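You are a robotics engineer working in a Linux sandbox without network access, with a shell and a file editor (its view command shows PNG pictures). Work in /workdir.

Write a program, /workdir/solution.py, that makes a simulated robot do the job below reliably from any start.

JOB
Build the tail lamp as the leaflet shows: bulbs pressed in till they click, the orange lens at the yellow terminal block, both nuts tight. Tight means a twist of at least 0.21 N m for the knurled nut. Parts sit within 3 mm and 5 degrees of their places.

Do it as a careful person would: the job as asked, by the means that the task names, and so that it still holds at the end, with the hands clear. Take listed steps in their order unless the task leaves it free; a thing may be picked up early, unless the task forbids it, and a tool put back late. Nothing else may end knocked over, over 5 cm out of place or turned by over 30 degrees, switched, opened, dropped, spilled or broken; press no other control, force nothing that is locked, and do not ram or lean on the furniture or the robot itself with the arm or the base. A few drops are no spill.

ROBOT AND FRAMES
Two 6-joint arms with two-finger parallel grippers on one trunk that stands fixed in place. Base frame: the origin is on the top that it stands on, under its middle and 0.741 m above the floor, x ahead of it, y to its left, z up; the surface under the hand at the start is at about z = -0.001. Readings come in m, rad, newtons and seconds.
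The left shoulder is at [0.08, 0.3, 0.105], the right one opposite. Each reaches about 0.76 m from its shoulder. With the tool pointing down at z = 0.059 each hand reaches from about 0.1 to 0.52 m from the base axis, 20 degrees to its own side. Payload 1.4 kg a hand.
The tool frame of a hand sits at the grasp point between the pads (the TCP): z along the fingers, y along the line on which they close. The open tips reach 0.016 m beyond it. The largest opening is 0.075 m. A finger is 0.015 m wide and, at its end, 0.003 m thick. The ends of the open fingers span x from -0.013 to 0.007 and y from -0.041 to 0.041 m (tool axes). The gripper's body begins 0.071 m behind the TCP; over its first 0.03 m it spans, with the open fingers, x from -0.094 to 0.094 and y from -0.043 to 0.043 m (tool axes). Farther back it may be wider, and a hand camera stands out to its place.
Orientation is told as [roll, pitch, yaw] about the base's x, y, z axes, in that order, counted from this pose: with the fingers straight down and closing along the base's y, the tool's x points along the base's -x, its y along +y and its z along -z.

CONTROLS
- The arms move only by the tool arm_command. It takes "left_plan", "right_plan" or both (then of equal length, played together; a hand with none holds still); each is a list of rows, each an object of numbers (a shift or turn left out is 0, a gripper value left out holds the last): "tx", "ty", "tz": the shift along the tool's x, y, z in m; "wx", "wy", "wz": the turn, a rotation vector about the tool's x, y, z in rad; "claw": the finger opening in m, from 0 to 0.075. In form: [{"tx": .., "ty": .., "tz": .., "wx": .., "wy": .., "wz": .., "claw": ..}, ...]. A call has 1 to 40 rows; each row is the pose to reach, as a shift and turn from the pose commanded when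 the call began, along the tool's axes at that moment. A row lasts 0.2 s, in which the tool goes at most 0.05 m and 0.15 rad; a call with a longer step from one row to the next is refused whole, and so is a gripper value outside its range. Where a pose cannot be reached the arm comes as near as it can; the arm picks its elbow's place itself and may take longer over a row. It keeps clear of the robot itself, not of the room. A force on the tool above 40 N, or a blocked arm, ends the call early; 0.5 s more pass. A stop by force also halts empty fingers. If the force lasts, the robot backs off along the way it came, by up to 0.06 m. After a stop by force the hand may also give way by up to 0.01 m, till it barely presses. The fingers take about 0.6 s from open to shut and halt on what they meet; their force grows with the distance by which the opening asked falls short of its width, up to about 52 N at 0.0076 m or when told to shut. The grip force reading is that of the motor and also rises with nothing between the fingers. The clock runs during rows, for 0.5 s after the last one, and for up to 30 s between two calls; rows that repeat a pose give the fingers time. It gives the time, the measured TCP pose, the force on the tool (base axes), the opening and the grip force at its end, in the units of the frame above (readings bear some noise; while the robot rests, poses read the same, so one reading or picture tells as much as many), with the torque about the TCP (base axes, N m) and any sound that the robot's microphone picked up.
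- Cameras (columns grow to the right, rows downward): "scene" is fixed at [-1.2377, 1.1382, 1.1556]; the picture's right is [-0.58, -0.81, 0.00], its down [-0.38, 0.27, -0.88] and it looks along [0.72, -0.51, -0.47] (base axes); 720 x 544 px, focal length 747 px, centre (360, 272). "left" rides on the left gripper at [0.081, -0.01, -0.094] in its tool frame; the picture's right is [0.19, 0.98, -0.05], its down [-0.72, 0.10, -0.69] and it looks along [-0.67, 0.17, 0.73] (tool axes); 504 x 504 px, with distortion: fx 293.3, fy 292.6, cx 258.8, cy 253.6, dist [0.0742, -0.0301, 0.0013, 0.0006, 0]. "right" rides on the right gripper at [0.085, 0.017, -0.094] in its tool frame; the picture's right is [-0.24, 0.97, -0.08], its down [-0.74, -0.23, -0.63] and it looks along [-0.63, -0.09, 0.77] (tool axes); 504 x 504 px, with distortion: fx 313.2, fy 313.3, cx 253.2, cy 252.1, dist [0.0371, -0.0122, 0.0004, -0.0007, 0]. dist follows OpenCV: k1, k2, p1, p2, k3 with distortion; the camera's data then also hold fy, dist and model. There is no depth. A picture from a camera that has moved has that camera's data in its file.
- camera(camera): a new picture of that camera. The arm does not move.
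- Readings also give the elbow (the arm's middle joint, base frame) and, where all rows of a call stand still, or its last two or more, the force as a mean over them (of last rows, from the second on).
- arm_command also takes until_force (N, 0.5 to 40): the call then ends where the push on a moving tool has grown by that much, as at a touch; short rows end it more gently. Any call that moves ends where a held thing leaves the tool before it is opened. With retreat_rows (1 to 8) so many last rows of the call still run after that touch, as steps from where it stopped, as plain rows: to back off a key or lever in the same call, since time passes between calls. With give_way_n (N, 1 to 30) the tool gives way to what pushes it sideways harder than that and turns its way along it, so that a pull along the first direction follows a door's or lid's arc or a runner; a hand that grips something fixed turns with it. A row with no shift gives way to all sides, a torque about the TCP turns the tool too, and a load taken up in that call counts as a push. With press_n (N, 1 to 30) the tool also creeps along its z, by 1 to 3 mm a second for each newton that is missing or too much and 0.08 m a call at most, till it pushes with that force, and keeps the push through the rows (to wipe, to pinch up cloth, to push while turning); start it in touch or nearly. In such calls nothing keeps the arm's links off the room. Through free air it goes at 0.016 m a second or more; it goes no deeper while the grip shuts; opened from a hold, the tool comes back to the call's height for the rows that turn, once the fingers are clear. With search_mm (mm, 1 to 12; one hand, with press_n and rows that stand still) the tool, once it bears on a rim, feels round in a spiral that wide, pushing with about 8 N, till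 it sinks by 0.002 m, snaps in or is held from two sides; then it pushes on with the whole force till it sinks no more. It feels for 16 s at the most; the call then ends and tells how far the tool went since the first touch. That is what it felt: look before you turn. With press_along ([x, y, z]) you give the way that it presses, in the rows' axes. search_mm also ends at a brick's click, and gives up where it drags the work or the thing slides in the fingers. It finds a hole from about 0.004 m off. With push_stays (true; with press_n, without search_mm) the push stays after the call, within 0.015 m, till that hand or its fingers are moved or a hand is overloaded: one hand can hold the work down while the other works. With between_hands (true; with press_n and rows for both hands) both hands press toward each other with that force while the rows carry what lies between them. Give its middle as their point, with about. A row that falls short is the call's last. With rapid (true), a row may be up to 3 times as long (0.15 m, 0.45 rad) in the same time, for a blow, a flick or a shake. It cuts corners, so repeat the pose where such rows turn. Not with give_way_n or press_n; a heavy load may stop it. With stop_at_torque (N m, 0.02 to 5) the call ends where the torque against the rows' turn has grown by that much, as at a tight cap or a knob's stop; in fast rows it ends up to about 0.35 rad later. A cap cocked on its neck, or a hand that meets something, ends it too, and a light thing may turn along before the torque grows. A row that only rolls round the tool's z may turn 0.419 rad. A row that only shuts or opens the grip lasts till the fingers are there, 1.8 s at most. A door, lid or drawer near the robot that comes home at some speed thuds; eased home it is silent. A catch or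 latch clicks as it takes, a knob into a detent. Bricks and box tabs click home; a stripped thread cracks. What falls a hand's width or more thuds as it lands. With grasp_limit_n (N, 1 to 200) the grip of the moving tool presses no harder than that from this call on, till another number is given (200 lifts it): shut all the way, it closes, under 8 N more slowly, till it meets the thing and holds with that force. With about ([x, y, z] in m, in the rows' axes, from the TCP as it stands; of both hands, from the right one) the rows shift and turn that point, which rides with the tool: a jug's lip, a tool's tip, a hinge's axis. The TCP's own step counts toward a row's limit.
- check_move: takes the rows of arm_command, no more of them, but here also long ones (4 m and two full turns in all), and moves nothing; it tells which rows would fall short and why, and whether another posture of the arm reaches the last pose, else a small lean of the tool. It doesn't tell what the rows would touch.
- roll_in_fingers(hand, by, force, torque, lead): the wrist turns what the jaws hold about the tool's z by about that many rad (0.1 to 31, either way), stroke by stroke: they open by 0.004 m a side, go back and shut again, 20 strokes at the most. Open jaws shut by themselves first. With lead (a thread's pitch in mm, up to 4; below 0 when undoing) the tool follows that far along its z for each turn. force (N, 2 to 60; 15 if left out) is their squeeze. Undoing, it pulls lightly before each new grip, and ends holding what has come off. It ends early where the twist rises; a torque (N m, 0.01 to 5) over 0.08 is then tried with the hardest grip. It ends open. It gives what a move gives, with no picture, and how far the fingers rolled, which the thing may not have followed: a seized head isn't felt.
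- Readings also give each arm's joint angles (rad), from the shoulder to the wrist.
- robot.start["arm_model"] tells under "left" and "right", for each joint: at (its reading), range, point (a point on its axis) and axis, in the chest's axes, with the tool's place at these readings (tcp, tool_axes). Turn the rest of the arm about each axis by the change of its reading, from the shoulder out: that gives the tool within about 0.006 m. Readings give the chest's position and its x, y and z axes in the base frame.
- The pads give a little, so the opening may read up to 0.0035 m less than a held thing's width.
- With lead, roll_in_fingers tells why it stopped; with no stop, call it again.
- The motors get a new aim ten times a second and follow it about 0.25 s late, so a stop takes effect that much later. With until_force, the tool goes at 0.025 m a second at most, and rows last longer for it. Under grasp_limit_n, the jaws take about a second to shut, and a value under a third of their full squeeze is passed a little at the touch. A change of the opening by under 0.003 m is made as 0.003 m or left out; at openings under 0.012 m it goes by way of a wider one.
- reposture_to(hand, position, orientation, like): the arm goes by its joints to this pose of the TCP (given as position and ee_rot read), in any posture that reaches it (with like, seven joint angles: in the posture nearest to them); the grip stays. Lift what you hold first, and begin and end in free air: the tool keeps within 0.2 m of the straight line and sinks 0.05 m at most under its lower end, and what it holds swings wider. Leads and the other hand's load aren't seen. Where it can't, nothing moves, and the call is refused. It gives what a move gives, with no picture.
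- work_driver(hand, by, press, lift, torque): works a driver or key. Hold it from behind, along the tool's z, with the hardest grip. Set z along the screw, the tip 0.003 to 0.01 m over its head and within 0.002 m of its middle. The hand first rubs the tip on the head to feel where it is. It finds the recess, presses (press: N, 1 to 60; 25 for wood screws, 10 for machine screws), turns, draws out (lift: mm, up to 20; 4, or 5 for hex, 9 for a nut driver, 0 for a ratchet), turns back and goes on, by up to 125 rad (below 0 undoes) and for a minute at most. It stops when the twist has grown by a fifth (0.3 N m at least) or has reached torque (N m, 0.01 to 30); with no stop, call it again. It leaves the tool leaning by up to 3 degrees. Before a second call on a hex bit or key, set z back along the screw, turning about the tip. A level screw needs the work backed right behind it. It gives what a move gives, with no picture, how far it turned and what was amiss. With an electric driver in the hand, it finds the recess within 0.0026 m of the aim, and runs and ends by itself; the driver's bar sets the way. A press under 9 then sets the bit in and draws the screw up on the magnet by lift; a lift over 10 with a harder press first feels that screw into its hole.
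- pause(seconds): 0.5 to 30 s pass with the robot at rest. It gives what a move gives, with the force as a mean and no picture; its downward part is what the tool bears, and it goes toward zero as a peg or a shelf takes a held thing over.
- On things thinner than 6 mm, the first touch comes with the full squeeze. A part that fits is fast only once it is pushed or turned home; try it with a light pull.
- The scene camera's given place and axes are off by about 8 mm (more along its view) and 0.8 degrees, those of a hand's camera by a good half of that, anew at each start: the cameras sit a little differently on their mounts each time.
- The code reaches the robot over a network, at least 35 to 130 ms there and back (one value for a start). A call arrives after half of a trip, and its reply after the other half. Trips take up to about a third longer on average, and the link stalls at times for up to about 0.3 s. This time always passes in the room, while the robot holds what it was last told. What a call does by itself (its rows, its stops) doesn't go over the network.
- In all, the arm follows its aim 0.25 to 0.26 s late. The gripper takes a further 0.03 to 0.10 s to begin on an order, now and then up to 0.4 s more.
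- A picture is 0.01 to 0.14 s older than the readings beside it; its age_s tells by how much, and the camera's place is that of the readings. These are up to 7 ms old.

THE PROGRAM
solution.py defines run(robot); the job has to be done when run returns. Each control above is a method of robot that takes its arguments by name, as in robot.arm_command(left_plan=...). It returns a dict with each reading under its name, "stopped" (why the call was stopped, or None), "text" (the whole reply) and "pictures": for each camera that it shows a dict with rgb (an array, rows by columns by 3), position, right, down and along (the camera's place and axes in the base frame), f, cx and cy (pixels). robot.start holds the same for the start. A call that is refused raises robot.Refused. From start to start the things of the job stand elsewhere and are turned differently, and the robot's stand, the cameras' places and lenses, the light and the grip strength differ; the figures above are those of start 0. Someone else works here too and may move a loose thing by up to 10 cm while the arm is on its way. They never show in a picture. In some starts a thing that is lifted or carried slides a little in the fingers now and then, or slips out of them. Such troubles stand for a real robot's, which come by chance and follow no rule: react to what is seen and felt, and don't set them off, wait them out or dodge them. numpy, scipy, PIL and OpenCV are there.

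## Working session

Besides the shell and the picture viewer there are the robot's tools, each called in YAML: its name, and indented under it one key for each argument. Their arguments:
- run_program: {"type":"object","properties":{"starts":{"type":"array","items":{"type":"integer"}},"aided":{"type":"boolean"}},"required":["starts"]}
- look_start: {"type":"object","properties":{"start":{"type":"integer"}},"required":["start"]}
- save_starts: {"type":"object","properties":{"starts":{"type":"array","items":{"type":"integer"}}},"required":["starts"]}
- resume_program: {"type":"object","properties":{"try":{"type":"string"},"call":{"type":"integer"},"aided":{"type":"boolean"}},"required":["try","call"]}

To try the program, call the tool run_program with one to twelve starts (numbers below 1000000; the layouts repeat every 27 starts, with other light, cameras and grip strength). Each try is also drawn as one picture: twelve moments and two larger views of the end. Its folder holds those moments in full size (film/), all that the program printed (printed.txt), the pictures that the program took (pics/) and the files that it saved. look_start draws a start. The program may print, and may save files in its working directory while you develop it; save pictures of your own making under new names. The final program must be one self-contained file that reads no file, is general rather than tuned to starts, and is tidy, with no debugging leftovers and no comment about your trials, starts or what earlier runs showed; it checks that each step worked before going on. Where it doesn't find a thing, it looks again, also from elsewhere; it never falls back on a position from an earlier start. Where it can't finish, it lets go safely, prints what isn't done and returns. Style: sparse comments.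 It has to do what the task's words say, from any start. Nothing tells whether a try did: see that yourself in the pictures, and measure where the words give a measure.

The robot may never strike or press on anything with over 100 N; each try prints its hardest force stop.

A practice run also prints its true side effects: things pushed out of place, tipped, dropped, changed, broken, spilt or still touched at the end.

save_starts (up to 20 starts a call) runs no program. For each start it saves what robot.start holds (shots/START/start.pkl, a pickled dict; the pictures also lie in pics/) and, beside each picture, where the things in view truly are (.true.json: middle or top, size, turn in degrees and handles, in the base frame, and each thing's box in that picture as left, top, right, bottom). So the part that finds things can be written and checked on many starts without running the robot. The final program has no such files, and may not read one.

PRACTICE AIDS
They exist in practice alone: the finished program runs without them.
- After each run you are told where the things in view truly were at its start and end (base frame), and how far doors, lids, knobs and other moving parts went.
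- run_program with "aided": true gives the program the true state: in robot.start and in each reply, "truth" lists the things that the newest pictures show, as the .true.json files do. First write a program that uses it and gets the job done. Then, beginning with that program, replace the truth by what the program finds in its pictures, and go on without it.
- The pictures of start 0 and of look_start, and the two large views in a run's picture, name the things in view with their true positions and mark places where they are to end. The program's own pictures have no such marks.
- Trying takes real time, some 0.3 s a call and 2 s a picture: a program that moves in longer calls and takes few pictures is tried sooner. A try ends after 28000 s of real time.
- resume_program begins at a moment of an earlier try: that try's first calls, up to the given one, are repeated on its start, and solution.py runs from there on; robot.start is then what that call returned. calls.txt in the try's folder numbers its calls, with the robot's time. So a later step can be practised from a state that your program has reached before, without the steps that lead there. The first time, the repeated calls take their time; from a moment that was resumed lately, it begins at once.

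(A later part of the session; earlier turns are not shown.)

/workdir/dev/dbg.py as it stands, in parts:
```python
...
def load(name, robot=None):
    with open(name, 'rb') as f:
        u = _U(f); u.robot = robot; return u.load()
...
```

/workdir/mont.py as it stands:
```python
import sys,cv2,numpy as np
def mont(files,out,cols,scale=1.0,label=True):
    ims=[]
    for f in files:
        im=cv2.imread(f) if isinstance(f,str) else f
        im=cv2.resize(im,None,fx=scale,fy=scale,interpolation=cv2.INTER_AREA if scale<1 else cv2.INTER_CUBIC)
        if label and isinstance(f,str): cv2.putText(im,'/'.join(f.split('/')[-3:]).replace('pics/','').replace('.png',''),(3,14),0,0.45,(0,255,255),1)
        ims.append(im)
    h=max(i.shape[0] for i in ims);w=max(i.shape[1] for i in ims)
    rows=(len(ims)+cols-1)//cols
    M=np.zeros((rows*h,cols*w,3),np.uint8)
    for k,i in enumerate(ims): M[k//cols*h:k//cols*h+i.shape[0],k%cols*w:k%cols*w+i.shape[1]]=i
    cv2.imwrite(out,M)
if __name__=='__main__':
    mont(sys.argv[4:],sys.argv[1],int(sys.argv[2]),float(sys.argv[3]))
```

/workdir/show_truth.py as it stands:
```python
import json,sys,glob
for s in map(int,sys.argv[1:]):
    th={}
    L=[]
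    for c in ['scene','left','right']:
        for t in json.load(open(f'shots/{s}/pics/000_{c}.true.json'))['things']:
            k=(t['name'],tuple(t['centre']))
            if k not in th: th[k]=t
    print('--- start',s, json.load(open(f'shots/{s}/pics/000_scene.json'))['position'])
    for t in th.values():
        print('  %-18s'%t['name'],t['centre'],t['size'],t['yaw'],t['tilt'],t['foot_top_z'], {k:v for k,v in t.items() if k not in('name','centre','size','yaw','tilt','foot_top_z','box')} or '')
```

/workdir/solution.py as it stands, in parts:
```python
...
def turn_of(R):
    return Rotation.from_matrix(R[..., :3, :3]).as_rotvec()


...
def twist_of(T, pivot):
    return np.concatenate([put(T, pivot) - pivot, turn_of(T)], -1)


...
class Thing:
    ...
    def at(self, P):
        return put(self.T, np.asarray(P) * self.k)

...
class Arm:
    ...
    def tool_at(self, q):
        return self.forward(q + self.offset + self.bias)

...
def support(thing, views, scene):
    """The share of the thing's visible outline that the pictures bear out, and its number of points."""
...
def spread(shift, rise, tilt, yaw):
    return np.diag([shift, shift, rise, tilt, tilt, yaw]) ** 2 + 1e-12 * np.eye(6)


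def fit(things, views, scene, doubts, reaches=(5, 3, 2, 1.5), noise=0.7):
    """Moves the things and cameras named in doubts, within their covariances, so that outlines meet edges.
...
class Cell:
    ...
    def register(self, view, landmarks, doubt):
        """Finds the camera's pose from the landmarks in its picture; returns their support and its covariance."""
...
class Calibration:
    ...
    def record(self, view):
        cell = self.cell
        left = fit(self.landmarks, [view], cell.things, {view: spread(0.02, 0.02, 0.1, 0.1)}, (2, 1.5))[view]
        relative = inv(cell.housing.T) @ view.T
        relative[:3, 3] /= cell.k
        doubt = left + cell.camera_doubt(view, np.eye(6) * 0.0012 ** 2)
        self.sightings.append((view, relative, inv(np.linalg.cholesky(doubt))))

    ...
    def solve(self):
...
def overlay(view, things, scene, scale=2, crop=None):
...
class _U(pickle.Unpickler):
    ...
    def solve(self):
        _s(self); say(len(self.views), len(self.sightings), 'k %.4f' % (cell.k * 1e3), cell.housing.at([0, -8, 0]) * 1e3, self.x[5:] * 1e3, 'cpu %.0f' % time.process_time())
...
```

View /workdir/v/a.png

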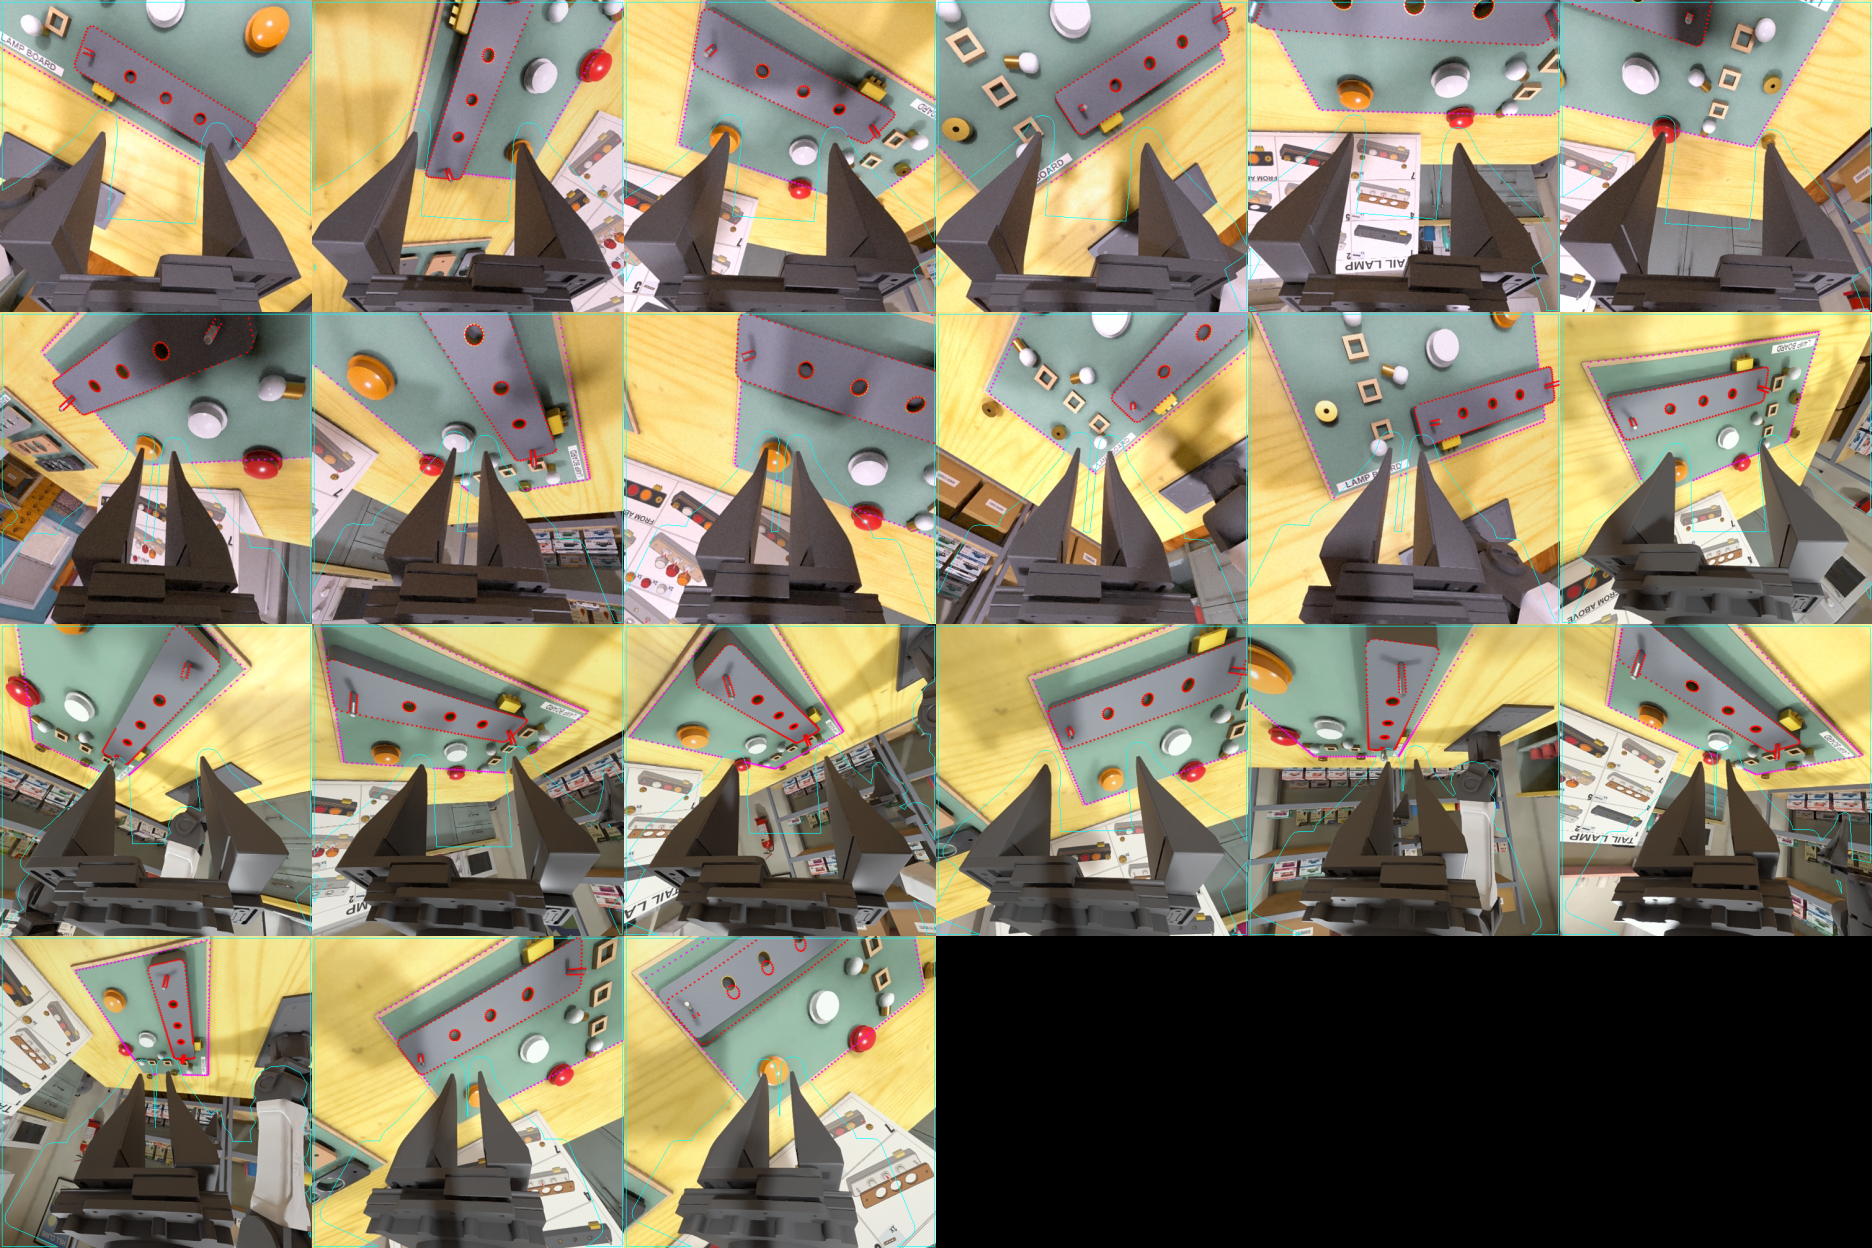

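```bash
cd /workdir && python3 show_truth.py 1 | head -8; ls runs/009_start1 runs/005_start1; python3 - <<'E'
import pickle,numpy as np
np.set_printoptions(suppress=True,precision=4,linewidth=200)
for s in (1,4,5):
    D=pickle.load(open(f'/workdir/runs/005_start{s}/log.pkl','rb'))
    print([ (t['name'],t['centre'],t['size']) for t in D['start']['truth'] if 'housing' in t['name']][:1])
    print(np.array(D['start']['arm_model']['left']['point']), D['start']['chest position'])
E
cat dev/t4.py dev/t3.py
```

```text
--- start 1 [-0.702, 0.9494, 1.4387]
  lamp housing       [0.233, 0.138, 0.031] [0.279, 0.081, 0.059] -88.0 0 [0.002, 0.06] 
  reflector plate    [0.252, -0.292, 0.014] [0.272, 0.06, 0.004] -88.0 0 [0.012, 0.016] 
  cork gasket        [0.325, -0.292, 0.015] [0.272, 0.06, 0.006] 91.0 0 [0.012, 0.019] 
  lamp bezel         [0.403, -0.288, 0.013] [0.272, 0.06, 0.009] 92.0 0 [0.009, 0.017] 
  orange lens        [0.349, 0.03, 0.016] [0.052, 0.052, 0.03] -134.0 0 [0.002, 0.031] 
  red lens           [0.361, 0.23, 0.016] [0.052, 0.052, 0.03] -75.0 0 [0.002, 0.031] 
  white lens         [0.324, 0.12, 0.016] [0.052, 0.052, 0.03] -130.0 0 [0.002, 0.031] 
runs/005_start1:
calls.txt
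film
film.png
log.pkl
pics
printed.txt
solution.py

runs/009_start1:
calls.txt
film
film.png
log.txt
pics
printed.txt
solution.py
state.pkl
[('lamp housing', [0.233, 0.138, 0.031], [0.279, 0.081, 0.059])]
[[ 0.06    0.3    -0.0409]
 [ 0.08    0.2998  0.    ]
 [ 0.08    0.2998  0.    ]
 [ 0.1927  0.2986  0.2388]
 [ 0.4448  0.2959  0.2473]
 [ 0.483   0.2956  0.1726]
 [ 0.4428  0.2957  0.138 ]] [0.0, -0.0, 0.1051]
[('lamp housing', [0.269, 0.203, 0.028], [0.245, 0.071, 0.051])]
[[ 0.06    0.3    -0.0409]
 [ 0.08    0.2998  0.    ]
 [ 0.08    0.2998  0.    ]
 [ 0.1936  0.2988  0.2384]
 [ 0.445   0.2965  0.2587]
 [ 0.4833  0.2962  0.1841]
 [ 0.4433  0.2962  0.1494]] [0.0001, 0.0, 0.105]
[('lamp housing', [0.282, 0.136, 0.035], [0.261, 0.076, 0.055])]
[[ 0.06    0.3    -0.0409]
 [ 0.08    0.2998  0.    ]
 [ 0.08    0.2998  0.    ]
 [ 0.193   0.2988  0.2386]
 [ 0.4452  0.2964  0.2466]
 [ 0.4833  0.2961  0.1719]
 [ 0.4431  0.2962  0.1373]] [0.0, -0.0001, 0.1049]
from vis0 import *
from scipy.optimize import least_squares
import sys
def dT(x): return T4(rv(x[3:]),x[:3])
st=int(sys.argv[1])
D=pickle.load(open(f'/workdir/runs/005_start{st}/log.pkl','rb')); log=D['log']
T={t['name']:t for t in D['start']['truth']}
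s=T['lamp board']['size'][0]/.42
g=[]
for n,rr,th in(('reflector plate',.009,.004),('cork gasket',.02,.006),('lamp bezel',.021,.005)):
    t=T[n]; g+=[t['centre'][0],t['centre'][1],t['foot_top_z'][1],np.radians(t['yaw']),.128,.028,.007,.004,rr,th]
g=np.array(g)
def model(g,eye,vis=None):
    PP,TT,VV=[],[],[]
    for x,y,z,yaw,a,b,r,hr,rr,th in g.reshape(3,-1):
        M=T4(rv([0,0,yaw]),[x,y,z]); e=ap(inv(M),eye)/s
        parts=[rrect(a,b,r,0,30,8)]+[circle([x,0,0],rr,24) for x in(-.056,0,.056)]+[circle([x,0,0],hr,10) for x in(-.112,.112)]
        VV+=[np.ones(len(p[0]),bool) for p in parts]
        p=rrect(a,b,r,-th,20,6); parts.append(p); d=e-p[0]; VV.append((d*p[2]).sum(1)/np.linalg.norm(d,axis=1)>.45)
        PP.append(ap(M,np.vstack([p[0] for p in parts])*s)); TT.append(np.vstack([p[1] for p in parts])@M[:3,:3].T)
    return np.vstack(PP),np.vstack(TT),np.concatenate(VV)
def fitview(v,M,g,ranges):
    for rng in ranges:
        P,Tn,vis=model(g,inv(M)[:3,3])
        uv,n,w=match(v,M,P,Tn,rng); w=w*vis
        f=lambda x:np.r_[w*((v.pix(ap(dT(x)@M,P))-uv)*n).sum(1),x[:3]*20,x[3:]*5]
        r=least_squares(f,np.zeros(6),loss='cauchy',f_scale=max(.3,rng/6),max_nfev=10)
        M=dT(r.x)@M
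    return M,(w*np.exp(-(r.fun[:-6]/.7)**2)).sum()/w.sum()
mask=handmask(log,'right');V=[];Ms=[]
for i in range(36,60):
    v=View(log[i]['pic']); v.mask=mask
    c=[fitview(v,dT(np.array([0,0,0,a,b,0]))@inv(v.T),g,[12,8,5,3,2]) for a in(-.05,0,.05) for b in(-.05,0,.05)]
    M,sc=max(c,key=lambda t:t[1])
    if sc>.25: V.append(v);Ms.append(M)
print(len(V))
for rng in [4,3,2,2,1.5,1.5]:
    eyes=[inv(M)[:3,3] for M in Ms]
    mt=[match(v,M,*model(g,e)[:2],rng)+(model(g,e)[2],) for v,M,e in zip(V,Ms,eyes)]
    for it in range(3):
        ng=len(g); N=ng+6*len(V); A=np.eye(N)*1000; B=np.zeros(N); allr=[]
        for k,(v,M,e,(uv,n,w,vis)) in enumerate(zip(V,Ms,eyes,mt)):
            w=w*vis
            f=lambda x:((v.pix(ap(dT(x[ng:])@M,model(g+x[:ng],e)[0]))-uv)*n).sum(1)
            r=f(np.zeros(ng+6)); J=np.array([(f(d)-r)/1e-6 for d in np.eye(ng+6)*1e-6]).T
            ww=w/(1+(r/max(.25,rng/8))**2); ii=np.r_[:ng,ng+6*k:ng+6*k+6]
            A[np.ix_(ii,ii)]+=J.T@(J*ww[:,None]); B[ii]-=J.T@(ww*r); allr.append(np.median(abs(r[w>.5])))
        x=np.linalg.solve(A,B); g=g+x[:ng]; Ms=[dT(x[ng+6*k:ng+6*k+6])@M for k,M in enumerate(Ms)]
print(s,'\n',(g*1e3).round(2).reshape(3,-1),np.median(allr))
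mont([draw(V[k],[(V[k].pix(ap(Ms[k],(m:=model(g,eyes[k]))[0][m[2]])),(0,0,255))],1.5)[:400] for k in(0,6,9,15)],f'/workdir/v/a{st}.png',2)
from vis0 import *
from scipy.optimize import least_squares
def dT(x): return T4(rv(x[3:]),x[:3])
def grav(ch,q):
    p,R,A,P=ch.fk(q,True)
    ms=[(1,(P[1]+P[2])/2,1.3),(2,(P[2]+P[3])/2,1.0),(3,(P[3]+P[4])/2,.45),(4,P[5],.4),(5,p-R[:,2]*.1,.8)]
    return np.array([sum(m*A[j]@np.cross(c-P[j],[0,0,-9.81]) for k,c,m in ms if k>=j) for j in range(6)])
for st in(5,1,4):
    D=pickle.load(open(f'/workdir/runs/005_start{st}/log.pkl','rb')); log=D['log']; K=pickle.load(open(f'cal{st}.pkl','rb'))
    for arm in('left','right'):
        ch=Chain(D['start'],arm)
        S=[(log[i],C,log[i-1]) for i,C,r in zip(K['idx'],K['C'],K['res']) if r<.2 and log[i]['arm']==arm]
        if len(S)<5: continue
        E=[];F=[]
        for l,C,_ in S:
            v=View(l['pic']); E.append(np.r_[(C[:3,3]-v.T[:3,3])*1e3,np.degrees(l['R'].T@logr(C[:3,:3]@v.T[:3,:3].T))])
            p,R=ch.fk(l['q']); F.append(np.r_[(p-l['p'])*1e3,np.degrees(logr(R@l['R'].T))])
            l['M']=inv(T4(l['R'],l['p']))@v.T; l['tau']=grav(ch,l['q']); l['T']=v.T
        print(st,arm,len(S),'raw mean',np.mean(E,0).round(2),'sd',np.std(E,0).round(2),'fk',np.abs(F).max(0).round(2),'mount sd',np.std([l['M'][:3,3]*1e3 for l,_,_ in S],0).round(2))
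        if arm=='right': continue
        for name,use in [('off',[1,0,0,0,0]),('off+sag',[1,1,0,0,0]),('off+sag+gravlash',[1,1,1,0,0]),('+dirlash',[1,1,1,1,0]),('+gain',[1,1,1,1,1])]:
            def res(x):
                o=[]
                for l,C,lp in S:
                    X=x[12:].reshape(5,6)*np.array(use)[:,None]
                    dq=X[0]+X[1]*l['tau']+X[2]*np.tanh(l['tau']/.1)+X[3]*np.tanh((l['q']-lp['q'])/.02)+X[4]*(l['q']-ch.at)
                    p,R=ch.fk(l['q']+dq); p0,R0=ch.fk(l['q'])
                    M=dT(x[6:12])@T4(R,p)@inv(T4(R0,p0))@l['T']@dT(x[:6])
                    o.append(np.r_[(M[:3,3]-C[:3,3])*1e3,np.degrees(l['R'].T@logr(M[:3,:3]@C[:3,:3].T))*4])
                return np.r_[np.ravel(o),x[:3]/.005,x[3:6]/.01,x[6:9]/.001,x[9:11]/.0005,x[11]/.006,x[12:]/.05]
            r=least_squares(res,np.zeros(42),loss='soft_l1')
            e=r.fun[:len(S)*6].reshape(-1,6)/[1,1,1,4,4,4]
            print('  ',name,'rms',np.sqrt((e**2).mean(0)).round(2),'mount',(r.x[:6]*1e3).round(1))
            if name in('+dirlash',): print((r.x[12:].reshape(5,6)*1e3).round(1)[:4])
```

View /workdir/runs/009_start1/film.png

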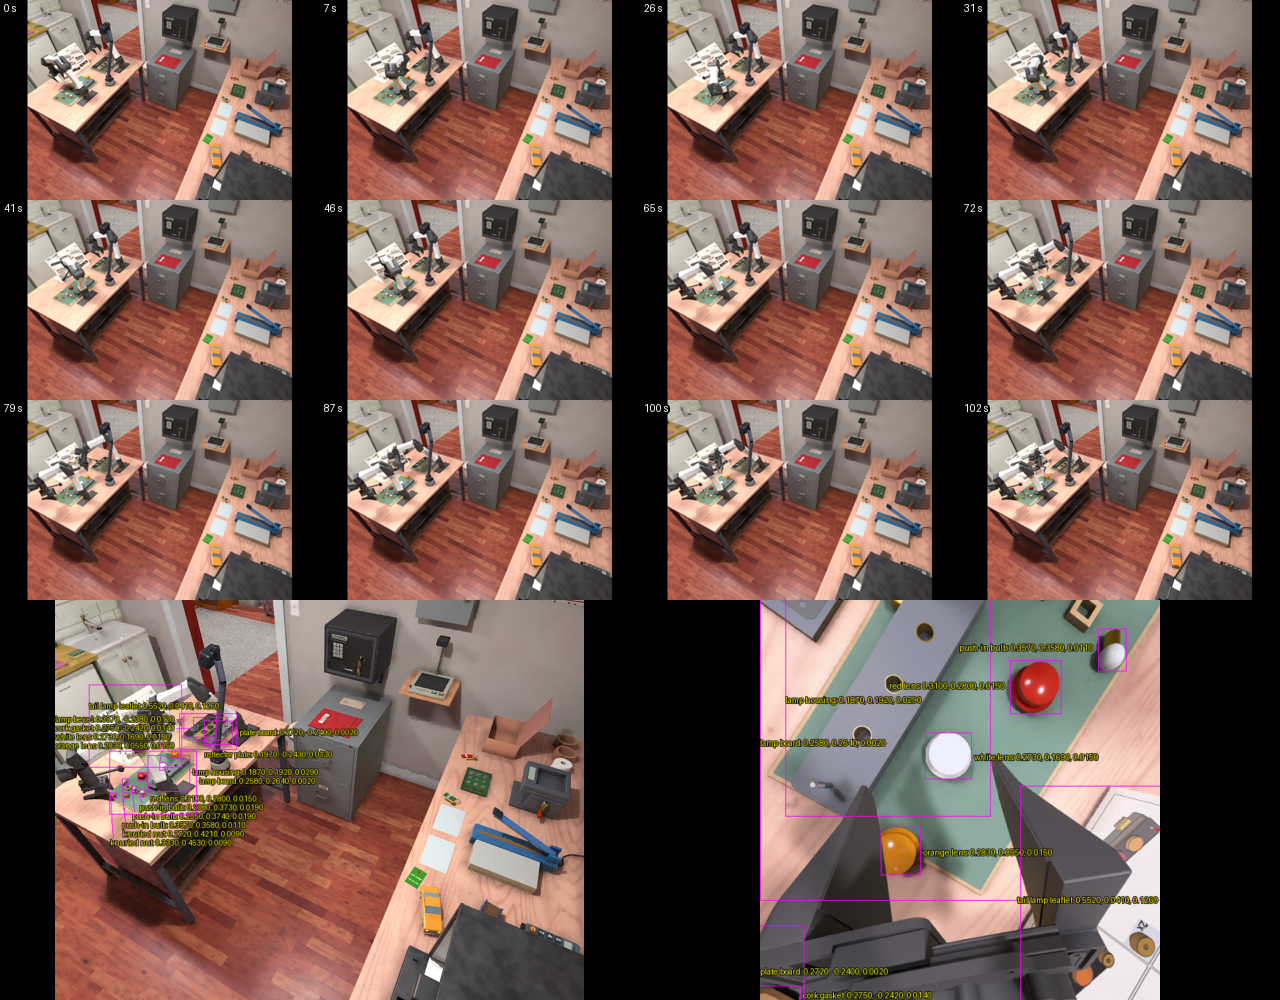

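```bash
cd /workdir/dev && OMP_NUM_THREADS=1 python3 t3.py 2>&1 | cut -c1-220; cat t2.py
```

```text
5 left 36 raw mean [-5.04 -0.93  0.61 -1.39 -0.61  0.92] sd [2.06 2.23 2.96 0.75 1.39 0.27] fk [0.45 0.49 0.55 0.15 0.14 0.12] mount sd [0.17 0.23 0.16]
   off rms [0.39 0.38 0.31 0.08 0.1  0.16] mount [ 0.9 -1.4 -4.4 10.4 -3.3 -3.2]
   off+sag rms [0.41 0.32 0.25 0.07 0.08 0.14] mount [ 1.  -1.7 -4.4 10.8 -2.9 -3. ]
   off+sag+gravlash rms [0.4  0.32 0.24 0.07 0.08 0.14] mount [ 1.  -1.7 -4.4 10.7 -3.  -3. ]
   +dirlash rms [0.3  0.31 0.25 0.05 0.07 0.07] mount [ 1.  -1.1 -4.7 10.  -3.1 -3.2]
[[ 18.3  -0.5  -2.5  -6.9  45.8 -10.4]
 [  0.    0.3  -0.    1.9   3.2   5. ]
 [  0.   -0.5  -2.5   0.6  -0.5  -1.1]
 [ -2.1  -0.2  -0.2  -0.4  -1.2  -1.2]]
   +gain rms [0.28 0.3  0.24 0.06 0.07 0.06] mount [ 1.  -1.2 -4.5  8.7 -3.4 -3.4]
5 right 11 raw mean [-2.08 -3.15  0.17  0.85  0.05 -0.4 ] sd [1.27 0.89 0.89 0.27 0.35 0.12] fk [0.47 0.53 0.74 0.17 0.15 0.15] mount sd [0.22 0.18 0.16]
1 left 34 raw mean [ 2.11  3.01 -3.88  1.05  0.04  3.41] sd [8.04 7.07 3.23 0.93 1.18 0.31] fk [0.61 0.45 0.52 0.11 0.13 0.13] mount sd [0.18 0.2  0.2 ]
   off rms [0.61 0.59 0.44 0.21 0.21 0.21] mount [ 2.8  2.4  6.8  2.7 -2.9 -2.4]
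   off+sag rms [0.48 0.47 0.43 0.19 0.2  0.18] mount [ 3.   1.1  7.9  2.4 -2.7 -2.1]
   off+sag+gravlash rms [0.44 0.45 0.42 0.15 0.15 0.18] mount [ 2.9  1.3  7.8  2.5 -2.6 -2.1]
   +dirlash rms [0.44 0.4  0.39 0.15 0.14 0.15] mount [ 2.9  1.4  7.7  2.4 -2.6 -2.2]
[[ -7.9 -10.5  -2.7 -10.7 -29.2 -69.1]
 [  0.    0.3   2.    1.3  -8.9   5.6]
 [ -0.    4.3  -2.7   2.3   2.    1.6]
 [ -1.8  -0.3  -0.6   0.4  -0.4  -0.6]]
   +gain rms [0.45 0.41 0.38 0.13 0.14 0.15] mount [ 2.9  1.3  7.8  3.2 -2.2 -1.8]
1 right 12 raw mean [-10.51   8.58  -3.05   1.97   0.17   1.42] sd [1.89 2.52 1.8  0.21 0.97 0.21] fk [0.67 0.41 0.51 0.15 0.09 0.13] mount sd [0.25 0.2  0.23]
4 left 26 raw mean [-4.22  5.29 -1.44  1.87  1.18  0.87] sd [15.24  4.18  8.77  3.69  2.38  2.56] fk [0.42 0.36 0.34 0.1  0.16 0.08] mount sd [0.21 0.13 0.23]
   off rms [15.35  4.06  7.85  4.17  1.58  2.45] mount [ 2.2 -4.4 -6.   3.1 -0.2  0.4]
   off+sag rms [15.23  4.13  7.76  4.17  1.58  2.46] mount [ 2.5 -5.  -5.4  4.1  0.2  0.6]
   off+sag+gravlash rms [15.19  4.16  7.86  4.11  1.55  2.43] mount [ 2.7 -5.5 -5.   4.1  0.6  1. ]
   +dirlash rms [15.08  3.93  7.83  4.07  1.53  2.46] mount [ 2.5 -4.9 -4.9  2.7 -0.   0.5]
[[-33.2 -14.3 -10.1  25.2 -40.2 -45.6]
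 [ -0.    2.2   5.6 -14.   -7.2  17.1]
 [ -0.   -4.3 -10.1   6.7   0.8  -7.2]
 [ -3.4  -1.2  -0.6  -1.7  -1.7   0.6]]
   +gain rms [14.86  3.92  7.65  3.99  1.51  2.42] mount [ 2.6 -7.7 -2.9  5.2 -0.9 -0.4]
from vis0 import *
from scipy.optimize import least_squares
import sys
def model(g,eye):
    b,r,h,pit,rr,sx,sr,bx,by,ba,bb=g
    P,T,N=rrect(.131,b,r,h,40,10)
    P2,T2,N2=rrect(.131,b,r,0,20,6)
    parts=[(P,T)]+[circle([x,0,h],rr,20)[:2] for x in(-pit,0,pit)]+[cyl_sides(np.array([x,0]),sr,h+.003,.052,eye,8) for x in(-sx,sx)]
    B,TB,_=rrect(ba,bb,.002,0,40,30); parts.append((B+[bx,by,0],TB))
    return np.vstack([p[0] for p in parts]),np.vstack([p[1] for p in parts])
def dT(x): return T4(rv(x[3:]),x[:3])
def fitview(v,M,g,s,ranges,board=True):
    for rng in ranges:
        P,Tn=model(g,inv(M)[:3,3]/s); P=P*s
        uv,n,w=match(v,M,P,Tn,rng)
        if not board: w[-152:]=0
        c=T4(np.eye(3),M[:3,3])
        f=lambda x:np.r_[w*((v.pix(ap(c@dT(x)@inv(c)@M,P))-uv)*n).sum(1),x[:3]*20,x[3:]*5]
        r=least_squares(f,np.zeros(6),loss='cauchy',f_scale=max(.3,rng/6),max_nfev=10)
        M=c@dT(r.x)@inv(c)@M
    res=r.fun[:-6]
    return M,(w*np.exp(-(res/.5)**2)).sum()
st=int(sys.argv[1])
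D=pickle.load(open(f'/workdir/runs/005_start{st}/log.pkl','rb')); log=D['log']
T={t['name']:t for t in D['start']['truth']}
s=T['lamp board']['size'][0]/.42
h=T['lamp housing']; H=T4(rv([0,0,np.radians(h['yaw'])]),h['centre'][:2]+[h['foot_top_z'][0]])@T4(np.eye(3),[0,.008*s,0])
bc=ap(inv(H),np.array(T['lamp board']['centre']))/s
print(s,bc)
g=np.array([.030,.006,.025,.055,.0075,.11,.003,bc[0],bc[1],.206,.126])
masks={a:handmask(log,a) for a in('left','right')}
idx=list(range(36))+list(range(60,72)); V=[];Ms=[]
for i in idx:
    v=View(log[i]['pic']); v.mask=masks[log[i]['arm']]; M0=inv(v.T)@H
    c=[fitview(v,dT(np.array([0,0,0,a,b,0]))@M0,g,s,[12,8,5,3,2],False) for a,b in[(0,0),(.03,0),(-.03,0),(0,.03),(0,-.03)]]
    M,sc=max(c,key=lambda t:t[1]); V.append(v);Ms.append(M)
for rng in [7,5,3,2,2]:
    eyes=[inv(M)[:3,3]/s for M in Ms]
    mt=[match(v,M,model(g,e)[0]*s,model(g,e)[1],rng) for v,M,e in zip(V,Ms,eyes)]
    for it in range(5):
        ng=len(g); N=ng+6*len(V); A=np.eye(N)*10; B=np.zeros(N); allr=[]
        for k,(v,M,e,(uv,n,w)) in enumerate(zip(V,Ms,eyes,mt)):
            f=lambda x:((v.pix(ap(dT(x[ng:])@M,model(g+x[:ng],e)[0]*s))-uv)*n).sum(1)
            r=f(np.zeros(ng+6)); J=np.array([(f(d)-r)/1e-6 for d in np.eye(ng+6)*1e-6]).T
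            ww=w/(1+(r/max(.25,rng/8))**2); ii=np.r_[:ng,ng+6*k:ng+6*k+6]
            A[np.ix_(ii,ii)]+=J.T@(J*ww[:,None]); B[ii]-=J.T@(ww*r); allr.append(np.median(abs(r[w>.5])))
        x=np.linalg.solve(A,B); g=g+x[:ng]; Ms=[dT(x[ng+6*k:ng+6*k+6])@M for k,M in enumerate(Ms)]
    print(rng,(g*1e3).round(2),np.median(allr))
print(np.round(allr,2))
pickle.dump(dict(idx=idx,C=[H@inv(M) for M in Ms],res=allr,H=H,s=s),open(f'cal{st}.pkl','wb'))
mont([draw(V[k],[(V[k].pix(ap(Ms[k],model(g,eyes[k])[0]*s)),(0,0,255))],1.5)[:400] for k in(0,6,15,33,39,44)],f'/workdir/v/a{st}.png',2)
```

```bash
cd /workdir && cat > dev/t9.py <<'E'
import sys; sys.path.insert(0,'/workdir')
from solution import *
from mont import mont
cell,cal,start=load(sys.argv[1]+'/state.pkl')
V=cal.views
for v in V: v.T=v.arm.tool_at(v.q)@v.arm.mount
for v in V: cell.register(v,[cell.housing],spread(.004,.004,.02,.02))
print('board',twist_of(inv(cell.housing.T)@cell.board.T,0*Z)*1e3)
for it in range(2):
    fit(cell.things,V,cell.things,{cell.board:spread(.003,0,0,.01),**{v:spread(.02,.02,.1,.1) for v in V}})
    print('board',twist_of(inv(cell.housing.T)@cell.board.T,0*Z)*1e3)
cal.sightings=[]
for v in V:
    if support(cell.housing,[v],cell.things)[0]>.6: cal.record(v)
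cal.solve()
print(cell.k*420,cell.housing.at([0,-8,0])*1e3,np.degrees(turn_of(cell.housing.T)),cal.x[5:]*1e3)
for v,rel,w in cal.sightings:
    r=rel.copy(); r[:3,3]*=cell.k; v.T=cell.housing.T@r
    e=twist_of(v.T@inv(v.arm.tool_at(v.q)@v.arm.mount),v.eye)
    print(v.arm.side,v.q,[np.round(support(t,[v],cell.things),2)[0] for t in cell.things], e*1e3, '%.1f'%norm(w@e))
mont([overlay(v,cell.things,cell.things,1.8)[:520] for v in V[:6]],'/workdir/v/a.png',2)
E
OMP_NUM_THREADS=1 python3 dev/t9.py runs/009_start4
```

```text
board [-65.43  55.92   0.     0.    -0.    -0.21]
board [-65.49  55.84   0.     0.    -0.    -0.21]
board [-65.49  55.82   0.     0.    -0.    -0.22]
0.39074611701518225 [263.45 213.43   4.98] [  0.     0.   -88.38] [-63.57  -3.49   6.26  34.13 -38.44 -48.1    5.87   2.26  -3.32   4.3    8.11  -1.32  43.83  15.56  -9.05 -76.51 -19.13  26.6   -2.16   6.23  -6.14   6.26   5.45  -4.05]
left [ 1.11 -0.24  2.01  1.46  2.03 -1.64] [np.float64(0.96), np.float64(0.9)] [ -1.85   2.9   -0.05 -10.12  -7.75   4.23] 4.6
left [ 0.97 -0.1   1.91  1.38  1.97 -0.3 ] [np.float64(0.94), np.float64(0.79)] [  2.11   3.28   0.46 -15.28  10.09  -8.04] 8.4
left [0.41 0.04 1.69 1.4  1.59 0.76] [np.float64(0.97), np.float64(0.7)] [-1.84 -1.39 -0.99  5.75 -9.82 -1.17] 4.7
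left [-0.93 -0.3   2.29  1.38  1.03  1.53] [np.float64(0.91), np.float64(0.89)] [ -2.68  -1.62   0.87   9.7  -16.11  -6.1 ] 6.2
left [ 0.54 -0.23  2.    0.97  1.88  0.44] [np.float64(0.89), np.float64(0.74)] [ 0.34  0.47  0.62 -1.66  6.53  1.52] 3.7
left [-0.14  0.08  1.52  1.45  1.65  0.04] [np.float64(0.88), np.float64(0.93)] [ 1.17 -4.02 -2.87 15.07  3.08 10.44] 8.1
left [-0.06  0.07  1.78  1.31  1.14 -0.74] [np.float64(0.86), np.float64(0.69)] [-0.11  1.17 -0.49 -2.07  9.65  6.6 ] 5.5
left [ 0.47 -0.15  1.95  1.2   1.84  1.38] [np.float64(0.93), np.float64(0.85)] [ 2.43 -0.96 -0.66  6.28 11.9   4.87] 8.1
left [0.31 0.13 1.72 1.21 1.34 0.41] [np.float64(0.95), np.float64(0.73)] [-0.86  0.53 -0.2  -2.38  1.17 -0.82] 2.0
left [-0.27 -0.27  1.79  1.44  1.57  1.89] [np.float64(0.92), np.float64(0.73)] [-1.28 -2.57 -0.07  9.02 -3.32 -3.38] 3.6
left [-1.09 -0.23  2.18  1.38  0.98  1.66] [np.float64(0.94), np.float64(0.93)] [-0.81 -1.04  1.2   7.99 -7.78 -6.02] 4.3
right [0.91 0.57 1.03 1.13 1.23 0.88] [np.float64(0.96), np.float64(0.87)] [ 1.42 -0.33  0.36 -0.5  -1.47 -3.59] 2.7
right [ 1.12  0.63  0.91  1.37  1.42 -1.19] [np.float64(0.97), np.float64(0.63)] [ -2.34  -0.16   1.01  -4.84 -13.91  -3.86] 5.5
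right [1.17 0.68 0.89 1.15 1.65 0.53] [np.float64(0.95), np.float64(0.82)] [ 0.28 -0.05 -0.65 -2.85  0.03  0.47] 1.5
right [ 0.96  0.32  1.45  0.85  1.25 -0.  ] [np.float64(0.94), np.float64(0.8)] [-0.8  -0.    0.16  2.19 -0.95  3.63] 2.3
right [0.9  0.63 1.   1.34 1.42 1.01] [np.float64(0.89), np.float64(0.89)] [-0.99 -0.22  1.05  2.62  0.24  1.91] 2.4
right [ 0.91  0.46  1.34  0.97  1.01 -0.87] [np.float64(0.95), np.float64(0.65)] [ 0.55 -0.27  0.11 -1.15  1.04 -2.86] 1.7
right [1.29 0.76 0.77 1.25 1.99 0.33] [np.float64(0.91), np.float64(0.79)] [ 0.35 -0.07 -1.6  -2.05  0.29 -1.33] 2.5
right [ 1.1   0.3   1.03  1.4   1.62 -0.4 ] [np.float64(0.96), np.float64(0.81)] [ 1.12  2.76  2.81  0.02 13.16  5.62] 7.8
right [0.93 0.71 0.86 1.36 1.4  1.22] [np.float64(0.93), np.float64(0.88)] [-1.44  0.51  0.82 -1.68 -3.52  1.78] 2.4
right [0.68 0.89 0.66 1.4  1.04 1.13] [np.float64(0.91), np.float64(0.71)] [15.6  -0.3  -5.6  13.32 28.85  2.81] 23.4
```

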